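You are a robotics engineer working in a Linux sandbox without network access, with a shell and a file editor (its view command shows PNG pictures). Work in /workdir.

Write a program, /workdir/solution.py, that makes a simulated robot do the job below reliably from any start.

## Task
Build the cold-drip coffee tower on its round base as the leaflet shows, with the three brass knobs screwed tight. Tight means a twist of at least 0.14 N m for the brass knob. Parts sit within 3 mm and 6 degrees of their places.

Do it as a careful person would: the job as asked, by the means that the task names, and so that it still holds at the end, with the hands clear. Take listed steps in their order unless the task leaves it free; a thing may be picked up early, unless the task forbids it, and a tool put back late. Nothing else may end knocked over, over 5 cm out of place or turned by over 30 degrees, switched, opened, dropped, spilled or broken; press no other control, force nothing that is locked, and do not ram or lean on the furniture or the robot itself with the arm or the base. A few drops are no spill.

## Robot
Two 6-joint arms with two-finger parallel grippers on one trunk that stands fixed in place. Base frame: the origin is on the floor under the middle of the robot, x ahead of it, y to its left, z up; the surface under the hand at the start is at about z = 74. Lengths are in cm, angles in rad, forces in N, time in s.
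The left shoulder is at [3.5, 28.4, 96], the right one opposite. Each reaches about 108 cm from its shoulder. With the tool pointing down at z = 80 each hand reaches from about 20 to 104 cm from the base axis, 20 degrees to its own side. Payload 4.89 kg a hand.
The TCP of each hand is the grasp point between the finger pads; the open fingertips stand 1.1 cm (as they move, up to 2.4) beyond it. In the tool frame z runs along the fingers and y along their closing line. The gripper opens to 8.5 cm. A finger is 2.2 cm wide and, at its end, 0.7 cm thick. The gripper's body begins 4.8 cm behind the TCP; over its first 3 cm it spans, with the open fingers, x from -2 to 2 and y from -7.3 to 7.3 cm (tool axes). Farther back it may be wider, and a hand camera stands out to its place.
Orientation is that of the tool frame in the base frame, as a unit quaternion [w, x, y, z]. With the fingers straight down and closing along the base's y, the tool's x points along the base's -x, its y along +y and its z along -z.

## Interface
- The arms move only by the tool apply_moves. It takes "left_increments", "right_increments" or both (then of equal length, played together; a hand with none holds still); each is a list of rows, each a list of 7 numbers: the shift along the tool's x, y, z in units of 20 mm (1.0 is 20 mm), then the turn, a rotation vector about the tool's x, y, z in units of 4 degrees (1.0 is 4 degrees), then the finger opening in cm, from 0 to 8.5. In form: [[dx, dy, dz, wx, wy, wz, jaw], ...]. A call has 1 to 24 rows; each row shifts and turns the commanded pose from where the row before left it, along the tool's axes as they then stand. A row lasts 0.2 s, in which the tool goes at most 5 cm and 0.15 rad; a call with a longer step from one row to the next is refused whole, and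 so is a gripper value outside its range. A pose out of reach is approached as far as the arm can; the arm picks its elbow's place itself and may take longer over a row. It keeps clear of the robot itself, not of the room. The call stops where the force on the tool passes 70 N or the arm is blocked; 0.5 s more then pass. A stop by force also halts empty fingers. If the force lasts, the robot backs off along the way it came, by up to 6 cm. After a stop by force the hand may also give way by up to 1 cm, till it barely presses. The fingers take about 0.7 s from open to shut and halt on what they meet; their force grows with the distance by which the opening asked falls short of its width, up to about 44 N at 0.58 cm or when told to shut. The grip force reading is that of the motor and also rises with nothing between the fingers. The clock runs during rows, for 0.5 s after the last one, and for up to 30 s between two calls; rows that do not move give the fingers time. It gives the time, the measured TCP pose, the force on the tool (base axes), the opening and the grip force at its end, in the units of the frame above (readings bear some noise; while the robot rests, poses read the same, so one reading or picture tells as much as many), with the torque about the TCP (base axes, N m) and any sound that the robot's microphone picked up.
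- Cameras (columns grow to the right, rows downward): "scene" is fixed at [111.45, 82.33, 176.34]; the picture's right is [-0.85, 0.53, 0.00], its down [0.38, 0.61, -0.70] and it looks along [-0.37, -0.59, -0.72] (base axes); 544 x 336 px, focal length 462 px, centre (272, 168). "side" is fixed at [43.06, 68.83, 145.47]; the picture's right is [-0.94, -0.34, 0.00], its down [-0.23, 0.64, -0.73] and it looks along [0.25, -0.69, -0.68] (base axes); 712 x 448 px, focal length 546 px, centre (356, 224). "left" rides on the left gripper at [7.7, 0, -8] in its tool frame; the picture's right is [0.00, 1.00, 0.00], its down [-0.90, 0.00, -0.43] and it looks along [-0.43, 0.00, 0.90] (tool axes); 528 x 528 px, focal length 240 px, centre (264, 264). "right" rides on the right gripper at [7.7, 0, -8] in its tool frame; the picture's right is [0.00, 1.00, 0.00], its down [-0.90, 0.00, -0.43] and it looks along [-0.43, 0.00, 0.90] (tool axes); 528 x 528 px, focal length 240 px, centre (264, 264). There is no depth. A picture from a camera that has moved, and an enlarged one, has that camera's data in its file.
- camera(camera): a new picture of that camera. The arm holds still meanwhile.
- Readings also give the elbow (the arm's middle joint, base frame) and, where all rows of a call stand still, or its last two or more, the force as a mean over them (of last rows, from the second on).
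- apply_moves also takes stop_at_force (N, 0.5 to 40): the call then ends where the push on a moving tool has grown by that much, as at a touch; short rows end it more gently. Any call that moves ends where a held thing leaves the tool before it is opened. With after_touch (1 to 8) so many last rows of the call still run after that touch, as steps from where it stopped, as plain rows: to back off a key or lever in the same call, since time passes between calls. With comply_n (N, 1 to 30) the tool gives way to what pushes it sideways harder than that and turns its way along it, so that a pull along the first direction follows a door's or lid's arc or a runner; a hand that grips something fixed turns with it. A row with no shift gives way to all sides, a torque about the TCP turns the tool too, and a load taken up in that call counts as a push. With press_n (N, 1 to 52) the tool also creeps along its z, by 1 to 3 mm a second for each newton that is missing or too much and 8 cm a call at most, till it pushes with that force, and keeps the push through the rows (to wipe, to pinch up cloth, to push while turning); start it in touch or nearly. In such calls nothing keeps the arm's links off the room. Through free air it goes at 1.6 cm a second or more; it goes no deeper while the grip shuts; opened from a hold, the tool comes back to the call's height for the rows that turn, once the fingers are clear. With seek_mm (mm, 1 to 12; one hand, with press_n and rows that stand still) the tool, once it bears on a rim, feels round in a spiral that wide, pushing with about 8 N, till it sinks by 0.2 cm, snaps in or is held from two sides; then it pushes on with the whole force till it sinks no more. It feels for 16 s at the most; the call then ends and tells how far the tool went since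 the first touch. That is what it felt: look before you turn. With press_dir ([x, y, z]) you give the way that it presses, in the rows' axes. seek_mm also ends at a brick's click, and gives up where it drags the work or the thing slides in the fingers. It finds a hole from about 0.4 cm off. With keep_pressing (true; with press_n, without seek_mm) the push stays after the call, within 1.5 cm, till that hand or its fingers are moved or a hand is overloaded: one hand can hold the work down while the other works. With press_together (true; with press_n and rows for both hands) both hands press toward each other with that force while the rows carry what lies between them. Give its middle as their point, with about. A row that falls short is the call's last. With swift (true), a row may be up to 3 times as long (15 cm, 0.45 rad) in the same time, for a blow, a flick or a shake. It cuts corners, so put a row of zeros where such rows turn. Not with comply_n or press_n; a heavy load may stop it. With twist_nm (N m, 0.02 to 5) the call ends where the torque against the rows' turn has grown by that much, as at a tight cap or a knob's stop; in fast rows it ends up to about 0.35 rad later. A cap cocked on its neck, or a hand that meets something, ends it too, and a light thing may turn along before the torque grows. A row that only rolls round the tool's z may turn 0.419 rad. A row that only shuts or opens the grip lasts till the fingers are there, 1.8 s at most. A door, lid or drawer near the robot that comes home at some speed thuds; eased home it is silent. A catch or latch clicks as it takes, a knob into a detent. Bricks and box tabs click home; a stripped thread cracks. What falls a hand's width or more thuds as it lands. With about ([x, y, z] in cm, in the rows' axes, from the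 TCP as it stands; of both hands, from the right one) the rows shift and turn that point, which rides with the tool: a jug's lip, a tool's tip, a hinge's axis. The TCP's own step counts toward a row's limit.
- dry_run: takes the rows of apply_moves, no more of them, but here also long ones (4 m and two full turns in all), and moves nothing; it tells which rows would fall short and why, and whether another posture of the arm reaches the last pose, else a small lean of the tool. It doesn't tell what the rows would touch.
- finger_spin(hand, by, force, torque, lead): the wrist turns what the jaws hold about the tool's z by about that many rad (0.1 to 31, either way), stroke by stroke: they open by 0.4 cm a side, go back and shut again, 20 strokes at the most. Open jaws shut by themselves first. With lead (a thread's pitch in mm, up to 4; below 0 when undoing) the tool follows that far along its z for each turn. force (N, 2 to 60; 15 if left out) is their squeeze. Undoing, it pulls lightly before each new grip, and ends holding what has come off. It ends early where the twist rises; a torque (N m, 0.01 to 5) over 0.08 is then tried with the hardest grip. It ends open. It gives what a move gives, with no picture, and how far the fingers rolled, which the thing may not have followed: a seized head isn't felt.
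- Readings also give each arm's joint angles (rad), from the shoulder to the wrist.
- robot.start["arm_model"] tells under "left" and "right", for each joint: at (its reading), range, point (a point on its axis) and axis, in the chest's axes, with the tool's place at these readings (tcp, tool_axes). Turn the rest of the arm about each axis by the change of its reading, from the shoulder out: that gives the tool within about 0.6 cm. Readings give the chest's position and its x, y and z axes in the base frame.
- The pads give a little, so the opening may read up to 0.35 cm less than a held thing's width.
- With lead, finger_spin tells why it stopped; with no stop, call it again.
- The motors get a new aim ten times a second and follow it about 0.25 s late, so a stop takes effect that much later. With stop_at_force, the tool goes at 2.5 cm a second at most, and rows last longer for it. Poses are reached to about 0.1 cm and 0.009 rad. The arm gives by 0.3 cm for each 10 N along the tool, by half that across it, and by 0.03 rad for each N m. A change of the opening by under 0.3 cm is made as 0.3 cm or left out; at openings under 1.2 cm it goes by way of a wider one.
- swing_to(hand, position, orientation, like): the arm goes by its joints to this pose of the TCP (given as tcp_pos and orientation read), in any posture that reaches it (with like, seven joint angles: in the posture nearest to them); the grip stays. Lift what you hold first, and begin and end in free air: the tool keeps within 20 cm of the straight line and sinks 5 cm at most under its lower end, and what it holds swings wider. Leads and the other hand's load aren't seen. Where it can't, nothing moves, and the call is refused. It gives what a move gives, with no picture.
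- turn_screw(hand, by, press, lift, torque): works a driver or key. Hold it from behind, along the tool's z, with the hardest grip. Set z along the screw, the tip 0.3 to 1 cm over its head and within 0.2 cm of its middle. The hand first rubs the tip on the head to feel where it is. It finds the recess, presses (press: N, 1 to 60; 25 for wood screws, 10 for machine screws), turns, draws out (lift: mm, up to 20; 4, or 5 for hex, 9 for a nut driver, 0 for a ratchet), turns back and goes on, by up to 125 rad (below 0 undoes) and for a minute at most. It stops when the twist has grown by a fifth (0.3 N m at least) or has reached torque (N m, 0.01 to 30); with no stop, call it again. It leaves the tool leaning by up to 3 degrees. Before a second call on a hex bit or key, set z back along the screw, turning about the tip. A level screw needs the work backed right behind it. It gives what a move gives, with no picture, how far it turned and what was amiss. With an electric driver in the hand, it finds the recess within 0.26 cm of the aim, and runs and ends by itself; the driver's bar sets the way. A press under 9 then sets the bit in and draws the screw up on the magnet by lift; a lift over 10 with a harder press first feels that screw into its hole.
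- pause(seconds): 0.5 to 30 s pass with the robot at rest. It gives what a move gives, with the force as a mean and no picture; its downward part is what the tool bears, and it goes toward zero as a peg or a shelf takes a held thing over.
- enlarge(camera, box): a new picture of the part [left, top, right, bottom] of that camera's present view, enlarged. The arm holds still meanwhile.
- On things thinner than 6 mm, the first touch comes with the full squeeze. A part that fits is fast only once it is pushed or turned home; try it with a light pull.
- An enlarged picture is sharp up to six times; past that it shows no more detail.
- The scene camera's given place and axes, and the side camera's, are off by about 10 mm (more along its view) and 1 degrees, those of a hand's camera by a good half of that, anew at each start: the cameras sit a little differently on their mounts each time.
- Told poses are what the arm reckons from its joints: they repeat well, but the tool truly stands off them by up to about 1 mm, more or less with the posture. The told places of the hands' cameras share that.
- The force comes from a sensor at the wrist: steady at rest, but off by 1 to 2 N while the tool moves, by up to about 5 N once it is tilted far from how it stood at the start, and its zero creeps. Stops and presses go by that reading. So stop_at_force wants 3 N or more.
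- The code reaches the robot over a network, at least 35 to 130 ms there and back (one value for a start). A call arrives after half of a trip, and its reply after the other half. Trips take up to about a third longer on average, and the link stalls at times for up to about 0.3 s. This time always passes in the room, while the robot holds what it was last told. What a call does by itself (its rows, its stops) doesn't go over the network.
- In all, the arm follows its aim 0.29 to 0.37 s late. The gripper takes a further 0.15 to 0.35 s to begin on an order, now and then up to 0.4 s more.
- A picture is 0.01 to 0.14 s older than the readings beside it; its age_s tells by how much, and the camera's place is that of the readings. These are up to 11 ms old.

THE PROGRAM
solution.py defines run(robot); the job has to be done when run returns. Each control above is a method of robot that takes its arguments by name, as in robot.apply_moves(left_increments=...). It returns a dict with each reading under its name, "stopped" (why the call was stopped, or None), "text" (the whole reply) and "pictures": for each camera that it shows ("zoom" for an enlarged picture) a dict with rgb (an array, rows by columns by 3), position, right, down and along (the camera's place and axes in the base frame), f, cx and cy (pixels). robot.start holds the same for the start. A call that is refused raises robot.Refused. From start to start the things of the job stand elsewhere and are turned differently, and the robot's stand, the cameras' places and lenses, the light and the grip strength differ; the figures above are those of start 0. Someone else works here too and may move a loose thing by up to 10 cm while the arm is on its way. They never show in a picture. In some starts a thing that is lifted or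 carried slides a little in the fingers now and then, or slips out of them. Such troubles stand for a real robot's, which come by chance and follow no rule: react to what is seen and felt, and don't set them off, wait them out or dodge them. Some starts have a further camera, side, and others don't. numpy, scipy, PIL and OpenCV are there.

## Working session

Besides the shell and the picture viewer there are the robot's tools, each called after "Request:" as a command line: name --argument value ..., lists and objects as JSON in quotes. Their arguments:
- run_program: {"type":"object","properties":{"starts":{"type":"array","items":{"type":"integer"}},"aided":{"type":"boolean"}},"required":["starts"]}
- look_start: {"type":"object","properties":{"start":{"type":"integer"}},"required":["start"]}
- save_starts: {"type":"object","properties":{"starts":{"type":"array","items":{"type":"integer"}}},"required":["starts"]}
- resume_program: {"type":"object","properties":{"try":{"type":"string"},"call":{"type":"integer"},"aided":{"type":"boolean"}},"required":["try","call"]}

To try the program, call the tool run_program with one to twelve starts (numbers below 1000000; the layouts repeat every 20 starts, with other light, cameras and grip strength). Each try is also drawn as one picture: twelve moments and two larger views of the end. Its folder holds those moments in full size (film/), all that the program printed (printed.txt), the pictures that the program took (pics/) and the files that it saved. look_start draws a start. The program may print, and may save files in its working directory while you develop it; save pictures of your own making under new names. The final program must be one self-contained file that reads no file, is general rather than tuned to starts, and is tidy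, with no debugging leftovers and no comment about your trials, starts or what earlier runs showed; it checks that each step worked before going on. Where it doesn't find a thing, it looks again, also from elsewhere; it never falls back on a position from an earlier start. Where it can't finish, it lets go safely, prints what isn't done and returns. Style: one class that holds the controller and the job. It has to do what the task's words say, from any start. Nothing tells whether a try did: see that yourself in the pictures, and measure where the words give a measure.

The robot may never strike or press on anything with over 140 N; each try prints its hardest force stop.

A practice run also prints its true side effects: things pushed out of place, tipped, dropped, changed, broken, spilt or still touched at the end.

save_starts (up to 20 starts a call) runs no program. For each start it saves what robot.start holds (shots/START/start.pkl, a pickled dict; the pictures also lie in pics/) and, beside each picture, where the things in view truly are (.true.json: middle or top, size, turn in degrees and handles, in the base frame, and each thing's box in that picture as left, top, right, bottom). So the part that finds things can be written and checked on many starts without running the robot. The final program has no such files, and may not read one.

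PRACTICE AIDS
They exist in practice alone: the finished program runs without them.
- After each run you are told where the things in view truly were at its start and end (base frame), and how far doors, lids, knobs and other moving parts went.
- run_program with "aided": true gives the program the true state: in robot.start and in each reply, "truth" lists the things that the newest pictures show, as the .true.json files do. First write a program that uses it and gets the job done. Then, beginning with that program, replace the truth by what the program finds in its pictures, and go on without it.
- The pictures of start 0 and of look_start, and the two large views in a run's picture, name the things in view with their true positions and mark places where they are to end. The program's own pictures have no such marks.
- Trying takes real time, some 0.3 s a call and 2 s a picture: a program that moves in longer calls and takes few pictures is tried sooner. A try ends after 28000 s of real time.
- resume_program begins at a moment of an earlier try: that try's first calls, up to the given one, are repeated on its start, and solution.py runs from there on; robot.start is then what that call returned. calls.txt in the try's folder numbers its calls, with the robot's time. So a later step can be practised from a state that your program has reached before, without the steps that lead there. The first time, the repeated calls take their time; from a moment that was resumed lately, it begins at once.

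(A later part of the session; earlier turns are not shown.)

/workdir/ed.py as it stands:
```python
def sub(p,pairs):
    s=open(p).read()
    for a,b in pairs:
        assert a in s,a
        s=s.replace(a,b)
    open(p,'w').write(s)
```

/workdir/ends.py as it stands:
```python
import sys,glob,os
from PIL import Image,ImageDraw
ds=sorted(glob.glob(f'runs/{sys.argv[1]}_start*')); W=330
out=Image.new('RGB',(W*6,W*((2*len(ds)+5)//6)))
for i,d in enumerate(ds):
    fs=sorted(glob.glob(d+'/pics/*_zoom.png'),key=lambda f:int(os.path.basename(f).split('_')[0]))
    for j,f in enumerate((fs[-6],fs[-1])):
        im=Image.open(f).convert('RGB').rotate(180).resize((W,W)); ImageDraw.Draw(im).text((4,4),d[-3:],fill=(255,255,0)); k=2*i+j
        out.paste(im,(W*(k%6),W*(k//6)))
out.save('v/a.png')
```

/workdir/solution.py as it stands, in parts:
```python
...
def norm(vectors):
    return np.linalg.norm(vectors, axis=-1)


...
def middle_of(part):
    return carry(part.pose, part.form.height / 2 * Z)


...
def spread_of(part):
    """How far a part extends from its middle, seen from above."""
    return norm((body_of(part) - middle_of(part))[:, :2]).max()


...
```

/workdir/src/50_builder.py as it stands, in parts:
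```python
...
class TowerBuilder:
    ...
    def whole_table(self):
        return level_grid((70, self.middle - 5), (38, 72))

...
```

```bash
cd /workdir && ./build.sh && python3 lint.py; wc -l solution.py; grep -n "def plan_drag" -A60 src/50_builder.py | head -120
```

```text
built
unused __init__
unused local swung_poses score
missing attrs set() unused methods {'__init__', 'run'}
2185 solution.py
615:    def plan_drag(self, part):
616-        """Chooses a hand, the pose that puts its fingertips on a lying part, and a clear way to draw that."""
617-        others, best = without(self.things(), part), Record(grade=-np.inf)
618-        top = (part.pose + end_for_end(part))[:3, 3] / 2 + HOLDS[part.name].width / 2 * Z
619-        bodies = np.vstack([body_of(thing) for thing in others])
620-        tools = np.array([pose_of(top, tool_axes(yaw, tilt)) @ pose_of((-1.1 * np.sign(tilt), 0, -tip_length(0)))
621-                          for yaw, tilt in product(socket_angles(18), np.arange(-3, 4) / 4)])
622-        for shift in 10 * radial(bearing(part.pose[:3, 2]) + socket_angles(12 if part.form.squares else 2)):
623-            *way, end = (part_at(part.name, shifted(part.pose, share * shift)) for share in np.linspace(0.2, 1, 5))
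624-            if any(overlaps(moved, others) for moved in (*way, end)):
625-                continue
626-            room = min(cdist(body_of(end)[:, :2], bodies[:, :2]).min(), 6.0)
627-            room -= 20 * self.clutter[norm((self.whole_table() - middle_of(end))[..., :2]) < spread_of(end)].mean()
628-            for hand in HANDS:
629-                watcher = arm_balls(OTHER[hand], self.watch_pose(OTHER[hand], TABLE), WIDE_OPEN)
630-                marks = room + np.min([grades(hand, pose_of(share * shift) @ tools, 3.0, (0, 0), others, watcher, 0.25)
631-                                       for share in np.linspace(0, 1, 4)], 0)
632-                if marks.max() > best.grade:
633-                    best = Record(grade=marks.max(), hand=hand, tool=tools[marks.argmax()], shift=shift)
634-        return best if np.isfinite(best.grade) else None
635-
636-    def relocate(self, part):
637-        """Moves a loose part to a free place, and rights it as far as it can; tells whether it found a way."""
638-        for goals in () if self.on_stud(part) else self.goals_for(part):
639-            plan = goals and self.plan(part, goals, 3.0, self.things(), top_grips(part.name) + slant_grips(part.name))
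640-            if plan:
641-                self.watch(OTHER[plan.hand], TABLE)
642-                if any(self.ways(plan.hand, *(shifted(pose @ plan.grip, 3.5 * Z) for pose in (part.pose, plan.goal)))):
643-                    self.pick(plan)
644-                    self.lift(plan.hand)
645-                    self.set_down(plan.hand, plan.goal)
646-                    return True
647-        return self.drag(part)
648-
649-    def make_room(self):
650-        """Moves aside each part that lies on the tower, or that the tower would put out of reach, before its turn."""
651-        for part in sorted(self.loose, key=lambda part: -part.pose[2, 3]):
652-            near = norm((part.pose - self.tower[0].pose)[:2, 3]) < part.form.radius + 22
653-            if part.name != self.steps_left()[0].name and (
654-                    self.over_tower(middle_of(part))
655-                    or near and not in_rack(part.name) and not self.plan_step(part, last_step_for(part.name), 0.7)):
656-                self.relocate(part)
657-
658-    # ------------------------------------------------------------ handling
659-
660-    def on_stud(self, part):
661-        """Whether a part is a knob that has taken a thread, so that it must not be pulled."""
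662-        tips = [carry(post.pose, (post.form.height - 0.6) * Z) for post in named(self.built(), "short post")]
663-        return part.name == "knob" and any(norm(part.pose[:3, 3] - tip) < 0.7 for tip in tips)
664-
665-    def pick(self, plan):
666-        """Takes hold of a loose part."""
667-        hand, part = plan.hand, plan.part
668-        hover = hover_height(part, part.pose @ plan.grip)
669-        self.travel(hand, drawn_back(part.pose @ plan.grip, hover), plan.opening)
670-        there = self.refit(hand, part)
671-        if there:
672-            self.move(hand, drawn_back(part.pose @ plan.grip, hover))
673-        self.loose = without(self.loose, part)
674-        if not there:
675-            raise RuntimeError(f"the {part.name} is not where it was")
```

```bash
cd /workdir && cp -r src src_ctx12 && cat > /tmp/e.py <<'EOF'
from ed import sub
sub('src/50_builder.py', [("""            room -= 20 * self.clutter[norm((self.whole_table() - middle_of(end))[..., :2]) < spread_of(end)].mean()
""", """            for moved in (*way, end):
                room -= 6 * self.clutter[norm((self.whole_table() - middle_of(moved))[..., :2]) < spread_of(end)].mean()
""")])
EOF
PYTHONPATH=. python3 /tmp/e.py && ./build.sh && python3 lint.py; awk 'length>120' solution.py; cat t137.py; time python3 t137.py 2>&1 | tail -20
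```

```text
built
unused __init__
unused local swung_poses score
missing attrs set() unused methods {'run', '__init__'}
from off import *
b,L=state('035_start402',820); part=[p for p in b.loose if has_fallen(p)][0]
for k in range(10):
    for goals in b.goals_for(part):
        plan = goals and b.plan(part, goals, 3.0, b.things(), top_grips(part.name) + slant_grips(part.name))
        if plan and any(b.ways(plan.hand, *(shifted(pose @ plan.grip, 3.5 * Z) for pose in (part.pose, plan.goal)))): break
    if not plan: break
    print(sayplan(plan)); b.failed_grips.append(part.pose@plan.grip)
p=b.plan_drag(part); print(p.hand,p.shift,p.grade,np.degrees(steering(p.hand,p.tool)[3:]).round())
b,L=state('032_start445',697); print(sayplan(b.plan_step(b.loose[0],b.steps_left()[0])))
knob left grade 4.9 grip z2.1 tilt 60 pick [70.3 38.1 76.7] lean [  0. -30.] yaw 30 goal [61.5 59.2 74.3] axis [0. 0. 1.] lean [-0. 60.] yaw 20
knob left grade 0.9 grip z2.1 tilt 60 pick [70.3 38.1 76.7] lean [  0. -30.] yaw 30 goal [61.5 59.2 74.3] axis [0. 0. 1.] lean [-0. 60.] yaw 20
knob left grade 8.3 grip z0.1 tilt 120 pick [71.9 39.1 76.7] lean [ 0. 30.] yaw 30 goal [57.  62.3 75. ] axis [-0.9 -0.5  0. ] lean [ 0. 30.] yaw 30
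knob left grade 7.2 grip z1.1 tilt 90 pick [70.7 39.2 77. ] lean [-20.   0.] yaw 30 goal [56.6 62.7 75. ] axis [-0.5 -0.9  0. ] lean [ 0. -0.] yaw 60
knob left grade 7.2 grip z1.1 tilt 90 pick [71.5 38.  77. ] lean [20.  0.] yaw 30 goal [56.6 62.7 75. ] axis [-0.5 -0.9  0. ] lean [0. 0.] yaw 60
knob left grade 4.4 grip z-0.1 tilt 112 pick [72.1 39.2 76.8] lean [ 0. 23.] yaw 30 goal [57.  62.3 75. ] axis [-0.9 -0.5  0. ] lean [ 0. 23.] yaw 30
knob left grade 3.2 grip z1.1 tilt 90 pick [70.7 39.2 77. ] lean [-20.   0.] yaw 30 goal [56.6 62.7 75. ] axis [-0.5 -0.9  0. ] lean [ 0. -0.] yaw 60
knob left grade 3.2 grip z1.1 tilt 90 pick [71.5 38.  77. ] lean [20.  0.] yaw 30 goal [56.6 62.7 75. ] axis [-0.5 -0.9  0. ] lean [0. 0.] yaw 60
left [8.64 5.04 0.  ] -7.733872037219804 [ -0. -14.   0.]
flask lid right grade 16.5 grip z2.9 tilt 0 pick [ 51.1 -56.6  76.9] lean [0. 0.] yaw -20 goal [ 58.2  -3.7 108.3] axis [-0.  0.  1.] lean [-0.  0.] yaw 25
real	2m59.137s
user	2m58.866s
sys	0m0.130s
```

```bash
cd /workdir && cp src_ctx12/50_builder.py src/50_builder.py && ./build.sh && python3 lint.py; awk 'length>120' solution.py; grep -n "truth\|open(\|pickle\|imwrite\|DEBUG" solution.py; cp solution.py solution_clean_036.py
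```

```text
built
unused __init__
unused local swung_poses score
missing attrs set() unused methods {'__init__', 'run'}
```

Request:
run_program --starts '[451,452,453,454,455,456,457,458,459,460,461,462]'

```text
start 451: the program ran to its end; ended at 10119 s after 4649 calls; force stops 0; side effects: dt basket on the floor; picture: runs/036_start451/film.png
truly, at the start (base frame, cm): tower base middle [68.8, -0.2, 75.2], turned 94.0 degrees; long post middle [54.0, 27.5, 83.2], turned -83.0 degrees; long post middle [54.6, 21.6, 83.2], turned -83.0 degrees; long post middle [55.3, 15.6, 83.2], turned -83.0 degrees; short post middle [48.0, 26.8, 82.4], turned -83.0 degrees; short post middle [48.7, 20.9, 82.4], turned -83.0 degrees; short post middle [49.4, 14.9, 82.4], turned -83.0 degrees; middle shelf middle [76.2, 30.5, 76.0], turned -90.0 degrees; top shelf middle [87.0, -27.9, 75.9], turned 163.0 degrees; cork coaster middle [85.9, 17.3, 74.6], turned 109.0 degrees; drip carafe middle [71.2, -14.0, 77.6], turned -175.0 degrees; funnel lid middle [51.0, -20.4, 74.9], turned 166.0 degrees; brew cylinder middle [72.7, -51.8, 78.3], turned -71.0 degrees; coffee basket middle [55.3, -10.3, 77.3], turned -43.0 degrees; shower disk middle [63.4, -45.3, 74.8], turned 51.0 degrees; water flask middle [61.7, -30.3, 79.0], turned 79.0 degrees
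truly, at the end (base frame, cm): tower base middle [68.8, -0.2, 75.2], turned 94.0 degrees; long post middle [72.3, -5.4, 82.7], turned -146.0 degrees; long post middle [62.6, -0.7, 82.7], turned 4.0 degrees; long post middle [71.5, 5.3, 82.7], turned -26.0 degrees; short post middle [48.0, 26.8, 82.4], turned -83.0 degrees; short post middle [48.7, 20.9, 82.4], turned -83.0 degrees; short post middle [49.4, 14.9, 82.4], turned -83.0 degrees; middle shelf middle [68.9, -0.3, 89.6], turned -86.0 degrees; top shelf middle [87.0, -27.9, 75.9], turned 163.0 degrees; cork coaster middle [68.8, -0.3, 76.6], turned 112.0 degrees; drip carafe middle [68.9, -0.3, 80.8], turned -171.0 degrees; funnel lid middle [68.9, -0.2, 84.7], turned 173.0 degrees; brew cylinder middle [68.9, -0.2, 91.0], turned 39.0 degrees; coffee basket middle [62.2, -16.4, 2.2], turned 158.0 degrees; shower disk middle [63.4, -45.3, 74.8], turned 51.0 degrees; water flask middle [61.7, -30.3, 79.0], turned 79.0 degrees
Looking again: the basket slipped out of the fingers.
Looking again: neither hand can take the basket to its place.
Looking again: neither hand can take the basket to its place.
Looking again: neither hand can take the basket to its place.
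Looking again: the fingers did not get hold of the basket.
Looking again: neither hand can take the basket to its place.
Looking again: neither hand can take the basket to its place.
Looking again: neither hand can take the basket to its place.
Looking again: neither hand can take the basket to its place.
Looking again: the fingers did not get hold of the basket.
Looking again: the fingers did not get hold of the basket.
Looking again: the fingers did not get hold of the basket.
Looking again: the basket did not stay where it was put.
Looking again: the fingers did not get hold of the brew cylinder.
Stopped: the basket could not be built in.
Not built in: basket, shower disk, short post, short post, short post, top shelf, knob, knob, knob, flask, valve stem, flask lid.

start 452: the program ran to its end; ended at 1301 s after 760 calls; force stops 0; side effects: none; picture: runs/036_start452/film.png
truly, at the start (base frame, cm): tower base middle [68.5, -3.8, 75.2], turned -93.0 degrees; long post middle [59.8, 31.3, 83.2], turned -98.0 degrees; long post middle [59.0, 25.3, 83.2], turned -98.0 degrees; long post middle [58.2, 19.4, 83.2], turned -98.0 degrees; short post middle [53.9, 32.1, 82.4], turned -98.0 degrees; short post middle [53.0, 26.2, 82.4], turned -98.0 degrees; short post middle [52.2, 20.2, 82.4], turned -98.0 degrees; middle shelf middle [81.7, 16.1, 76.1], turned -2.0 degrees; top shelf middle [73.6, -28.3, 76.3], turned -31.0 degrees; cork coaster middle [85.5, -2.3, 74.6], turned -15.0 degrees; drip carafe middle [84.8, -11.5, 77.6], turned 168.0 degrees; funnel lid middle [50.7, -14.8, 74.9], turned 91.0 degrees; brew cylinder middle [56.4, -25.2, 78.3], turned 171.0 degrees; coffee basket middle [60.7, -43.1, 77.3], turned 35.0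 degrees; shower disk middle [52.5, -35.0, 74.8], turned -101.0 degrees; water flask middle [69.3, -47.3, 79.0], turned -22.0 degrees
truly, at the end (base frame, cm): tower base middle [68.5, -3.8, 75.2], turned -93.0 degrees; long post middle [74.6, -4.1, 82.6], turned -94.0 degrees; long post middle [65.1, -9.0, 82.6], turned -124.0 degrees; long post middle [65.7, 1.7, 82.6], turned -63.0 degrees; short post middle [71.2, -9.3, 95.7], turned -158.0 degrees; short post middle [62.3, -3.4, 95.7], turned -7.0 degrees; short post middle [71.9, 1.4, 95.7], turned -37.0 degrees; middle shelf middle [68.5, -3.8, 89.6], turned -33.0 degrees; top shelf middle [68.5, -3.8, 100.5], turned -33.0 degrees; cork coaster middle [68.5, -3.8, 76.6], turned -38.0 degrees; drip carafe middle [68.5, -3.7, 80.8], turned 166.0 degrees; funnel lid middle [68.5, -3.7, 84.7], turned 108.0 degrees; brew cylinder middle [68.5, -3.8, 91.0], turned 167.0 degrees; coffee basket middle [68.4, -3.9, 93.1], turned 51.0 degrees; shower disk middle [68.4, -3.9, 96.6], turned -85.0 degrees; water flask middle [68.4, -3.8, 104.0], turned -6.0 degrees
The tower is built and its knobs are tight.

start 453: the program ran to its end; ended at 1736 s after 942 calls; force stops 0; side effects: none; picture: runs/036_start453/film.png
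truly, at the start (base frame, cm): tower base middle [58.4, 4.1, 75.2], turned -98.0 degrees; long post middle [58.0, 33.7, 83.2], turned -91.0 degrees; long post middle [57.9, 27.7, 83.2], turned -91.0 degrees; long post middle [57.8, 21.7, 83.2], turned -91.0 degrees; short post middle [52.0, 33.8, 82.4], turned -91.0 degrees; short post middle [51.9, 27.8, 82.4], turned -91.0 degrees; short post middle [51.8, 21.8, 82.4], turned -91.0 degrees; middle shelf middle [77.2, 28.1, 76.0], turned 152.0 degrees; top shelf middle [80.0, -13.2, 76.3], turned -94.0 degrees; cork coaster middle [85.3, 5.7, 74.6], turned -28.0 degrees; drip carafe middle [59.3, -11.5, 77.6], turned -80.0 degrees; funnel lid middle [45.1, -19.8, 74.9], turned 170.0 degrees; brew cylinder middle [61.8, -30.2, 78.3], turned -117.0 degrees; coffee basket middle [53.5, -22.2, 77.3], turned -65.0 degrees; shower disk middle [50.9, -34.3, 74.8], turned -153.0 degrees; water flask middle [70.0, -36.2, 79.0], turned 5.0 degrees
truly, at the end (base frame, cm): tower base middle [58.4, 4.1, 75.2], turned -98.0 degrees; long post middle [64.5, 3.3, 82.6], turned -99.0 degrees; long post middle [54.6, -0.8, 82.6], turned -38.0 degrees; long post middle [56.1, 9.9, 82.6], turned -66.0 degrees; short post middle [62.3, 9.0, 95.7], turned -130.0 degrees; short post middle [60.7, -1.6, 95.7], turned -72.0 degrees; short post middle [52.3, 5.0, 95.7], turned -12.0 degrees; middle shelf middle [58.4, 4.1, 89.6], turned 142.0 degrees; top shelf middle [58.4, 4.1, 100.5], turned -38.0 degrees; cork coaster middle [58.4, 4.1, 76.6], turned -53.0 degrees; drip carafe middle [58.5, 4.2, 80.8], turned -71.0 degrees; funnel lid middle [58.5, 4.2, 84.7], turned -178.0 degrees; brew cylinder middle [58.4, 4.2, 91.0],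 turned -81.0 degrees; coffee basket middle [58.4, 4.1, 93.1], turned -53.0 degrees; shower disk middle [58.5, 4.2, 96.6], turned -121.0 degrees; water flask middle [58.5, 4.1, 104.0], turned -49.0 degrees
Looking again: the coaster is not where it was.
Looking again: the coaster slipped out of the fingers.
Looking again: the flask slipped out of the fingers.
The tower is built and its knobs are tight.

start 454: the program ran to its end; ended at 1637 s after 910 calls; force stops 0; side effects: none; picture: runs/036_start454/film.png
truly, at the start (base frame, cm): tower base middle [67.9, -16.2, 75.2], turned -94.0 degrees; long post middle [56.8, 22.1, 83.2], turned -90.0 degrees; long post middle [56.8, 16.1, 83.2], turned -90.0 degrees; long post middle [56.8, 10.1, 83.2], turned -90.0 degrees; short post middle [50.8, 22.1, 82.4], turned -90.0 degrees; short post middle [50.8, 16.1, 82.4], turned -90.0 degrees; short post middle [50.8, 10.1, 82.4], turned -90.0 degrees; middle shelf middle [75.3, 19.0, 76.3], turned -68.0 degrees; top shelf middle [79.8, -38.7, 75.9], turned -1.0 degrees; cork coaster middle [85.5, -18.1, 74.6], turned -169.0 degrees; drip carafe middle [58.3, -30.8, 77.6], turned 125.0 degrees; funnel lid middle [52.0, -19.8, 74.9], turned 155.0 degrees; brew cylinder middle [70.2, -57.6, 78.3], turned 78.0 degrees; coffee basket middle [49.2, -28.0, 77.3], turned -86.0 degrees; shower disk middle [49.5, -42.7, 74.8], turned -127.0 degrees; water flask middle [62.9, -44.0, 79.0], turned -100.0 degrees
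truly, at the end (base frame, cm): tower base middle [67.9, -16.2, 75.2], turned -94.0 degrees; long post middle [74.1, -16.7, 82.6], turned -95.0 degrees; long post middle [64.4, -21.3, 82.6], turned -36.0 degrees; long post middle [65.2, -10.6, 82.6], turned -63.0 degrees; short post middle [71.4, -11.1, 95.7], turned -128.0 degrees; short post middle [70.6, -21.8, 95.7], turned -68.0 degrees; short post middle [61.7, -15.7, 95.7], turned -8.0 degrees; middle shelf middle [67.9, -16.2, 89.6], turned -95.0 degrees; top shelf middle [67.9, -16.2, 100.5], turned -35.0 degrees; cork coaster middle [67.9, -16.3, 76.6], turned -173.0 degrees; drip carafe middle [67.9, -16.2, 80.8], turned 141.0 degrees; funnel lid middle [67.9, -16.2, 84.7], turned -148.0 degrees; brew cylinder middle [67.9, -16.2, 91.0], turned 94.0 degrees; coffee basket middle [67.8, -16.1, 93.1], turned -89.0 degrees; shower disk middle [67.8, -16.1, 96.6], turned -109.0 degrees; water flask middle [67.9, -16.2, 104.0], turned -84.0 degrees
The tower is built and its knobs are tight.

start 455: the program ran to its end; ended at 1349 s after 780 calls; force stops 0; side effects: none; picture: runs/036_start455/film.png
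truly, at the start (base frame, cm): tower base middle [73.2, -0.5, 75.2], turned -96.0 degrees; long post middle [71.3, 31.2, 83.2], turned -115.0 degrees; long post middle [68.8, 25.8, 83.2], turned -115.0 degrees; long post middle [66.3, 20.4, 83.2], turned -115.0 degrees; short post middle [65.9, 33.8, 82.4], turned -115.0 degrees; short post middle [63.4, 28.3, 82.4], turned -115.0 degrees; short post middle [60.9, 22.9, 82.4], turned -115.0 degrees; middle shelf middle [92.3, 24.3, 75.9], turned -81.0 degrees; top shelf middle [91.6, -32.2, 75.6], turned 131.0 degrees; cork coaster middle [96.1, 4.0, 74.6], turned -108.0 degrees; drip carafe middle [69.6, -16.7, 77.6], turned -175.0 degrees; funnel lid middle [56.9, -2.7, 74.9], turned -116.0 degrees; brew cylinder middle [57.1, -38.1, 78.3], turned 54.0 degrees; coffee basket middle [49.0, -24.8, 77.3], turned -38.0 degrees; shower disk middle [53.2, -50.7, 74.8], turned 11.0 degrees; water flask middle [72.0, -41.2, 79.0], turned 137.0 degrees
truly, at the end (base frame, cm): tower base middle [73.2, -0.5, 75.2], turned -96.0 degrees; long post middle [70.7, 5.2, 82.6], turned 114.0 degrees; long post middle [69.6, -5.5, 82.6], turned 143.0 degrees; long post middle [79.4, -1.1, 82.6], turned -97.0 degrees; short post middle [67.0, 0.1, 95.7], turned 170.0 degrees; short post middle [75.7, -6.2, 95.7], turned 110.0 degrees; short post middle [76.8, 4.5, 95.7], turned -130.0 degrees; middle shelf middle [73.2, -0.5, 89.6], turned -156.0 degrees; top shelf middle [73.2, -0.5, 100.5], turned -156.0 degrees; cork coaster middle [73.1, -0.5, 76.6], turned -114.0 degrees; drip carafe middle [73.3, -0.5, 80.8], turned 180.0 degrees; funnel lid middle [73.3, -0.5, 84.7], turned -120.0 degrees; brew cylinder middle [73.2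, -0.4, 91.0], turned 68.0 degrees; coffee basket middle [73.2, -0.4, 93.1], turned -25.0 degrees; shower disk middle [73.2, -0.4, 96.6], turned 26.0 degrees; water flask middle [73.3, -0.5, 104.0], turned 152.0 degrees
The tower is built and its knobs are tight.

start 456: the program ran to its end; ended at 1658 s after 772 calls; force stops 0; side effects: none; picture: runs/036_start456/film.png
truly, at the start (base frame, cm): tower base middle [72.9, 12.0, 75.2], turned -81.0 degrees; long post middle [59.6, 41.5, 83.2], turned -81.0 degrees; long post middle [60.5, 35.6, 83.2], turned -81.0 degrees; long post middle [61.4, 29.6, 83.2], turned -81.0 degrees; short post middle [53.7, 40.6, 82.4], turned -81.0 degrees; short post middle [54.6, 34.7, 82.4], turned -81.0 degrees; short post middle [55.5, 28.7, 82.4], turned -81.0 degrees; middle shelf middle [76.4, 40.6, 76.0], turned 134.0 degrees; top shelf middle [90.3, -7.5, 75.9], turned 8.0 degrees; cork coaster middle [86.6, 23.8, 74.6], turned 67.0 degrees; drip carafe middle [73.8, -6.4, 77.6], turned -85.0 degrees; funnel lid middle [63.9, -3.2, 74.9], turned -173.0 degrees; brew cylinder middle [57.3, 14.0, 78.3], turned -165.0 degrees; coffee basket middle [63.2, -15.4, 77.3], turned 107.0 degrees; shower disk middle [70.0, -28.4, 74.8], turned -72.0 degrees; water flask middle [83.9, -31.0, 79.0], turned 140.0 degrees
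truly, at the end (base frame, cm): tower base middle [72.9, 12.0, 75.2], turned -81.0 degrees; long post middle [70.6, 6.2, 82.6], turned -112.0 degrees; long post middle [69.0, 16.8, 82.6], turned -51.0 degrees; long post middle [79.0, 12.9, 82.6], turned 9.0 degrees; short post middle [76.7, 7.1, 95.7], turned -56.0 degrees; short post middle [66.8, 11.1, 95.7], turned 4.0 degrees; short post middle [75.2, 17.8, 95.7], turned -25.0 degrees; middle shelf middle [72.9, 12.0, 89.6], turned 98.0 degrees; top shelf middle [72.9, 12.0, 100.5], turned 98.0 degrees; cork coaster middle [72.9, 11.9, 76.6], turned 56.0 degrees; drip carafe middle [73.0, 11.9, 80.8], turned -76.0 degrees; funnel lid middle [73.0, 12.0, 84.7], turned -164.0 degrees; brew cylinder middle [72.9, 12.0, 91.0], turned -156.0 degrees; coffee basket middle [72.8, 12.1, 93.1], turned 116.0 degrees; shower disk middle [72.9, 12.0, 96.6], turned -4.0 degrees; water flask middle [72.9, 11.9, 104.0], turned 168.0 degrees
The tower is built and its knobs are tight.

start 457: the program ran to its end; ended at 1362 s after 792 calls; force stops 0; side effects: none; picture: runs/036_start457/film.png
truly, at the start (base frame, cm): tower base middle [68.0, -2.9, 75.2], turned -92.0 degrees; long post middle [58.6, 27.9, 83.2], turned -99.0 degrees; long post middle [57.6, 22.0, 83.2], turned -99.0 degrees; long post middle [56.7, 16.0, 83.2], turned -99.0 degrees; short post middle [52.6, 28.8, 82.4], turned -99.0 degrees; short post middle [51.7, 22.9, 82.4], turned -99.0 degrees; short post middle [50.8, 17.0, 82.4], turned -99.0 degrees; middle shelf middle [83.4, 26.1, 76.1], turned -95.0 degrees; top shelf middle [82.3, -22.7, 76.0], turned 178.0 degrees; cork coaster middle [88.9, 9.0, 74.6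], turned -172.0 degrees; drip carafe middle [84.3, -1.3, 77.6], turned -58.0 degrees; funnel lid middle [62.1, -32.3, 74.9], turned 22.0 degrees; brew cylinder middle [62.2, -20.8, 78.3], turned 53.0 degrees; coffee basket middle [52.4, -36.1, 77.3], turned -7.0 degrees; shower disk middle [75.3, -38.0, 74.8], turned -164.0 degrees; water flask middle [53.7, -53.0, 79.0], turned 101.0 degrees
truly, at the end (base frame, cm): tower base middle [68.0, -2.9, 75.2], turned -92.0 degrees; long post middle [65.1, 2.6, 82.6], turned -153.0 degrees; long post middle [64.7, -8.2, 82.6], turned -123.0 degrees; long post middle [74.2, -3.2, 82.6], turned -1.0 degrees; short post middle [70.8, -8.4, 95.7], turned -157.0 degrees; short post middle [61.8, -2.6, 95.7], turned -6.0 degrees; short post middle [71.3, 2.3, 95.7], turned -36.0 degrees; middle shelf middle [68.0, -2.9, 89.6], turned -93.0 degrees; top shelf middle [68.0, -2.9, 100.5], turned -153.0 degrees; cork coaster middle [68.0, -2.9, 76.6], turned 166.0 degrees; drip carafe middle [68.0, -3.0, 80.8], turned -60.0 degrees; funnel lid middle [68.1, -3.0, 84.7], turned 19.0 degrees; brew cylinder middle [68.0, -2.9, 91.0], turned 50.0 degrees; coffee basket middle [68.0, -2.9, 93.1], turned 10.0 degrees; shower disk middle [68.0, -2.9, 96.6], turned -147.0 degrees; water flask middle [67.9, -2.9, 104.0], turned 117.0 degrees
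The tower is built and its knobs are tight.

start 458: the program ran to its end; ended at 1334 s after 788 calls; force stops 0; side effects: none; picture: runs/036_start458/film.png
truly, at the start (base frame, cm): tower base middle [73.3, -3.1, 75.2], turned -81.0 degrees; long post middle [59.0, 27.1, 83.2], turned -80.0 degrees; long post middle [60.1, 21.2, 83.2], turned -80.0 degrees; long post middle [61.2, 15.3, 83.2], turned -80.0 degrees; short post middle [53.1, 26.1, 82.4], turned -80.0 degrees; short post middle [54.2, 20.2, 82.4], turned -80.0 degrees; short post middle [55.3, 14.2, 82.4], turned -80.0 degrees; middle shelf middle [79.2, 23.3, 76.3], turned 8.0 degrees; top shelf middle [83.1, -23.5, 76.2], turned -175.0 degrees; cork coaster middle [87.5, 8.0, 74.6], turned -98.0 degrees; drip carafe middle [74.2, -39.8, 77.6], turned 0.0 degrees; funnel lid middle [58.0, -23.8, 74.9], turned 37.0 degrees; brew cylinder middle [66.7, -20.2, 78.3], turned -175.0 degrees; coffee basket middle [56.5, -10.0, 77.3], turned 170.0 degrees; shower disk middle [68.2, -32.1, 74.8], turned 5.0 degrees; water flask middle [63.4, -57.6, 79.0], turned 20.0 degrees
truly, at the end (base frame, cm): tower base middle [73.3, -3.1, 75.2], turned -81.0 degrees; long post middle [71.1, -8.8, 82.6], turned -112.0 degrees; long post middle [69.4, 1.7, 82.6], turned -51.0 degrees; long post middle [79.4, -2.1, 82.6], turned 9.0 degrees; short post middle [77.2, -7.9, 95.7], turned -145.0 degrees; short post middle [67.2, -4.0, 95.7], turned 5.0 degrees; short post middle [75.5, 2.7, 95.7], turned -25.0 degrees; middle shelf middle [73.3, -3.1, 89.6], turned -21.0 degrees; top shelf middle [73.3, -3.1, 100.5], turned -141.0 degrees; cork coaster middle [73.3, -3.1, 76.6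], turned -109.0 degrees; drip carafe middle [73.3, -3.1, 80.8], turned 30.0 degrees; funnel lid middle [73.3, -3.1, 84.7], turned 27.0 degrees; brew cylinder middle [73.3, -3.1, 91.0], turned -167.0 degrees; coffee basket middle [73.3, -3.0, 93.1], turned 179.0 degrees; water flask middle [73.3, -3.0, 104.0], turned 69.0 degrees; valve stem middle [73.3, -3.0, 105.9], turned -111.0 degrees
The tower is built and its knobs are tight.

start 459: the program ran to its end; ended at 1421 s after 829 calls; force stops 0; side effects: none; picture: runs/036_start459/film.png
truly, at the start (base frame, cm): tower base middle [67.1, 0.1, 75.2], turned -101.0 degrees; long post middle [64.3, 34.4, 83.2], turned -81.0 degrees; long post middle [65.2, 28.5, 83.2], turned -81.0 degrees; long post middle [66.1, 22.5, 83.2], turned -81.0 degrees; short post middle [58.3, 33.4, 82.4], turned -81.0 degrees; short post middle [59.3, 27.5, 82.4], turned -81.0 degrees; short post middle [60.2, 21.6, 82.4], turned -81.0 degrees; middle shelf middle [86.1, 25.7, 76.0], turned -174.0 degrees; top shelf middle [75.6, -25.2, 76.3], turned 37.0 degrees; cork coaster middle [85.2, -5.5, 74.6], turned 68.0 degrees; drip carafe middle [83.9, 5.6, 77.6], turned 76.0 degrees; funnel lid middle [59.2, -17.0, 74.9], turned -18.0 degrees; brew cylinder middle [49.4, -24.5, 78.3], turned 60.0 degrees; coffee basket middle [51.9, -12.9, 77.3], turned -8.0 degrees; shower disk middle [52.8, -47.1, 74.8], turned 145.0 degrees; water flask middle [48.6, -33.9, 79.0], turned 44.0 degrees
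truly, at the end (base frame, cm): tower base middle [67.1, 0.1, 75.2], turned -101.0 degrees; long post middle [73.1, -1.1, 82.6], turned -102.0 degrees; long post middle [63.0, -4.6, 82.6], turned -41.0 degrees; long post middle [65.0, 5.9, 82.6], turned -70.0 degrees; short post middle [71.1, 4.7, 95.7], turned -45.0 degrees; short post middle [69.1, -5.8, 95.7], turned -75.0 degrees; short post middle [61.0, 1.2, 95.7], turned -15.0 degrees; middle shelf middle [67.1, 0.1, 89.6], turned 139.0 degrees; top shelf middle [67.1, 0.1, 100.5], turned 79.0 degrees; cork coaster middle [67.0, 0.0, 76.6], turned 58.0 degrees; drip carafe middle [67.1, 0.1, 80.8], turned 66.0 degrees; funnel lid middle [67.1, 0.1, 84.7], turned 11.0 degrees; brew cylinder middle [67.1, 0.0, 91.0], turned 50.0 degrees; coffee basket middle [67.0, 0.0, 93.1], turned 0.0 degrees; shower disk middle [67.0, -0.1, 96.6], turned -160.0 degrees; water flask middle [67.1, 0.1, 104.0], turned 73.0 degrees
Looking again: the shower disk is not where it was.
The tower is built and its knobs are tight.

start 460: the program ran to its end; ended at 1431 s after 749 calls; force stops 0; side effects: none; picture: runs/036_start460/film.png
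truly, at the start (base frame, cm): tower base middle [72.4, -3.4, 75.2], turned -90.0 degrees; long post middle [65.2, 27.7, 83.2], turned -112.0 degrees; long post middle [62.9, 22.1, 83.2], turned -112.0 degrees; long post middle [60.7, 16.5, 83.2], turned -112.0 degrees; short post middle [59.6, 29.9, 82.4], turned -112.0 degrees; short post middle [57.3, 24.4, 82.4], turned -112.0 degrees; short post middle [55.1, 18.8, 82.4], turned -112.0 degrees; middle shelf middle [87.1, 33.2, 75.7], turned 97.0 degrees; top shelf middle [84.6, -24.0, 75.9], turned -5.0 degrees; cork coaster middle [86.2, 7.4, 74.6], turned 102.0 degrees; drip carafe middle [64.7, -21.1, 77.6], turned 172.0 degrees; funnel lid middle [56.3, -18.1, 74.9], turned 104.0 degrees; brew cylinder middle [63.7, -29.2, 78.3], turned 171.0 degrees; coffee basket middle [65.5, -48.7, 77.3], turned 64.0 degrees; shower disk middle [56.4, -45.4, 74.8], turned 114.0 degrees; water flask middle [88.2, -38.7, 79.0], turned 33.0 degrees
truly, at the end (base frame, cm): tower base middle [72.4, -3.4, 75.2], turned -90.0 degrees; long post middle [78.6, -3.4, 82.6], turned 180.0 degrees; long post middle [69.3, 2.0, 82.6], turned 121.0 degrees; long post middle [69.3, -8.8, 82.6], turned -121.0 degrees; short post middle [75.5, 2.0, 95.7], turned 146.0 degrees; short post middle [66.2, -3.4, 95.7], turned 176.0 degrees; short post middle [75.5, -8.8, 95.7], turned -153.0 degrees; middle shelf middle [72.4, -3.4, 89.6], turned 90.0 degrees; top shelf middle [72.4, -3.4, 100.5], turned -30.0 degrees; cork coaster middle [72.4, -3.4, 76.6], turned 103.0 degrees; drip carafe middle [72.5, -3.4, 80.8], turned 152.0 degrees; funnel lid middle [72.4, -3.3, 84.7], turned 105.0 degrees; brew cylinder middle [72.4, -3.4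, 91.0], turned -169.0 degrees; coffee basket middle [72.5, -3.3, 93.1], turned 83.0 degrees; shower disk middle [72.5, -3.3, 96.6], turned 139.0 degrees; water flask middle [72.4, -3.4, 104.0], turned 52.0 degrees
The tower is built and its knobs are tight.

start 461: the program ran to its end; ended at 1489 s after 863 calls; force stops 0; side effects: none; picture: runs/036_start461/film.png
truly, at the start (base frame, cm): tower base middle [66.4, -1.9, 75.2], turned -103.0 degrees; long post middle [63.7, 31.9, 83.2], turned -102.0 degrees; long post middle [62.4, 26.1, 83.2], turned -102.0 degrees; long post middle [61.2, 20.2, 83.2], turned -102.0 degrees; short post middle [57.8, 33.2, 82.4], turned -102.0 degrees; short post middle [56.6, 27.3, 82.4], turned -102.0 degrees; short post middle [55.3, 21.5, 82.4], turned -102.0 degrees; middle shelf middle [76.2, 26.2, 76.3], turned -105.0 degrees; top shelf middle [75.3, -30.1, 76.0], turned -104.0 degrees; cork coaster middle [83.5, 6.1, 74.6], turned -46.0 degrees; drip carafe middle [51.9, -2.8, 77.6], turned -94.0 degrees; funnel lid middle [45.3, -11.2, 74.9], turned 49.0 degrees; brew cylinder middle [52.3, -24.9, 78.3], turned 99.0 degrees; coffee basket middle [43.0, -23.5, 77.3], turned -117.0 degrees; shower disk middle [62.3, -40.9, 74.8], turned 44.0 degrees; water flask middle [47.6, -33.0, 79.0], turned 163.0 degrees
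truly, at the end (base frame, cm): tower base middle [66.4, -1.9, 75.2], turned -103.0 degrees; long post middle [72.5, -3.3, 82.6], turned -104.0 degrees; long post middle [64.6, 4.1, 82.6], turned -163.0 degrees; long post middle [62.1, -6.4, 82.6], turned -133.0 degrees; short post middle [60.4, -0.5, 95.7], turned 163.0 degrees; short post middle [70.6, 2.6, 95.7], turned -137.0 degrees; short post middle [68.2, -7.8, 95.7], turned -77.0 degrees; middle shelf middle [66.4, -1.9, 89.6], turned -103.0 degrees; top shelf middle [66.4, -1.9, 100.5], turned -43.0 degrees; cork coaster middle [66.5, -1.9, 76.6], turned -40.0 degrees; drip carafe middle [66.4, -1.9, 80.8], turned -87.0 degrees; funnel lid middle [66.5, -1.9, 84.7], turned 76.0 degrees; brew cylinder middle [66.4, -1.9, 91.0], turned 105.0 degrees; coffee basket middle [66.4, -1.9, 93.1], turned -90.0 degrees; shower disk middle [66.4, -2.0, 96.6], turned 70.0 degrees; water flask middle [66.4, -1.9, 104.0], turned -172.0 degrees
Looking again: the carafe is not where it was.
The tower is built and its knobs are tight.

start 462: the program ran to its end; ended at 1437 s after 831 calls; force stops 0; side effects: none; picture: runs/036_start462/film.png
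truly, at the start (base frame, cm): tower base middle [67.5, 10.7, 75.2], turned -81.0 degrees; long post middle [59.3, 38.9, 83.2], turned -78.0 degrees; long post middle [60.5, 33.0, 83.2], turned -78.0 degrees; long post middle [61.8, 27.2, 83.2], turned -78.0 degrees; short post middle [53.4, 37.7, 82.4], turned -78.0 degrees; short post middle [54.7, 31.8, 82.4], turned -78.0 degrees; short post middle [55.9, 25.9, 82.4], turned -78.0 degrees; middle shelf middle [77.5, 42.7, 75.8], turned -86.0 degrees; top shelf middle [90.6, -18.7, 76.1], turned -53.0 degrees; cork coaster middle [85.3, -0.9, 74.6], turned 132.0 degrees; drip carafe middle [54.3, 0.7, 77.6], turned 6.0 degrees; funnel lid middle [54.8, -7.7, 74.9], turned -138.0 degrees; brew cylinder middle [70.9, -6.7, 78.3], turned 9.0 degrees; coffee basket middle [58.2, -36.4, 77.3], turned -127.0 degrees; shower disk middle [62.1, -15.8, 74.8], turned 26.0 degrees; water flask middle [67.8, -34.3, 79.0], turned -39.0 degrees
truly, at the end (base frame, cm): tower base middle [67.5, 10.7, 75.2], turned -81.0 degrees; long post middle [65.3, 4.9, 82.6], turned -112.0 degrees; long post middle [63.6, 15.5, 82.6], turned -51.0 degrees; long post middle [73.6, 11.6, 82.6], turned 8.0 degrees; short post middle [71.4, 5.9, 95.7], turned -55.0 degrees; short post middle [61.4, 9.8, 95.7], turned 5.0 degrees; short post middle [69.8, 16.5, 95.7], turned -25.0 degrees; middle shelf middle [67.5, 10.7, 89.6], turned -141.0 degrees; top shelf middle [67.5, 10.7, 100.5], turned -21.0 degrees; cork coaster middle [67.5, 10.7, 76.6], turned 141.0 degrees; drip carafe middle [67.5, 10.7, 80.8], turned 15.0 degrees; funnel lid middle [67.6, 10.7, 84.7], turned -129.0 degrees; brew cylinder middle [67.5, 10.7, 91.0], turned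 17.0 degrees; coffee basket middle [67.6, 10.7, 93.1], turned -98.0 degrees; shower disk middle [67.5, 10.7, 96.6], turned 35.0 degrees; water flask middle [67.5, 10.7, 104.0], turned -10.0 degrees
The tower is built and its knobs are tight.
```

```bash
cd /workdir && python3 ends.py 036; ls runs/036_start451 | head; ls runs/036_start451/pics | wc -l; head -c 1500 runs/036_start451/calls.txt
```

```text
calls.txt
film
film.png
pics
printed.txt
solution.py
2264
1 0.1 s dry_run
2 2.7 s apply_moves
3 2.8 s dry_run
4 5.4 s apply_moves
5 5.5 s enlarge
6 5.6 s dry_run
7 7.8 s apply_moves
8 7.9 s enlarge
9 8.0 s dry_run
10 10.4 s apply_moves
11 10.5 s enlarge
12 10.7 s dry_run
13 11.8 s apply_moves
14 11.9 s enlarge
15 12.1 s dry_run
16 14.2 s apply_moves
17 14.3 s enlarge
18 14.5 s dry_run
19 16.6 s apply_moves
20 16.8 s enlarge
21 18.2 s dry_run
22 23.6 s apply_moves
23 23.7 s enlarge
24 23.8 s dry_run
25 28.4 s apply_moves
26 28.5 s enlarge
27 28.6 s dry_run
28 30.8 s apply_moves
29 30.9 s enlarge
30 31.1 s dry_run
31 35.4 s apply_moves
32 35.5 s enlarge
33 35.7 s dry_run
34 39.8 s apply_moves
35 40.5 s dry_run
36 45.9 s apply_moves
37 46.0 s enlarge
38 46.1 s dry_run
39 50.7 s apply_moves
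40 50.8 s enlarge
41 50.9 s dry_run
42 53.1 s apply_moves
43 53.2 s enlarge
44 53.4 s dry_run
45 57.7 s apply_moves
46 57.8 s enlarge
47 58.0 s dry_run
48 62.1 s apply_moves
49 82.3 s dry_run
50 87.1 s apply_moves
51 87.2 s dry_run
52 91.8 s apply_moves
53 92.0 s enlarge
54 93.3 s apply_moves
55 95.5 s apply_moves
56 95.6 s enlarge
57 96.9 s apply_moves
58 99.2 s apply_moves
59 100.6 s apply_moves
60 100.7 s dry_run
61 103.9 s apply_moves
62 104.0 s enlarge
63 104.1 s enlarge
64 106.7 s apply_moves
65 106.8 s enlarge
66 106.9 s enlarge
67 108.4 s apply_moves
68 109.6 s apply_moves
69 110.8 s apply_moves
70 114.4 s apply_moves
71 115.8 s apply_moves
72 117.0 s apply_moves
73 117.1 s enlarge
74 117.2 s enlarge
75 117.6 s dry_run
76 120.4 s apply_moves
```

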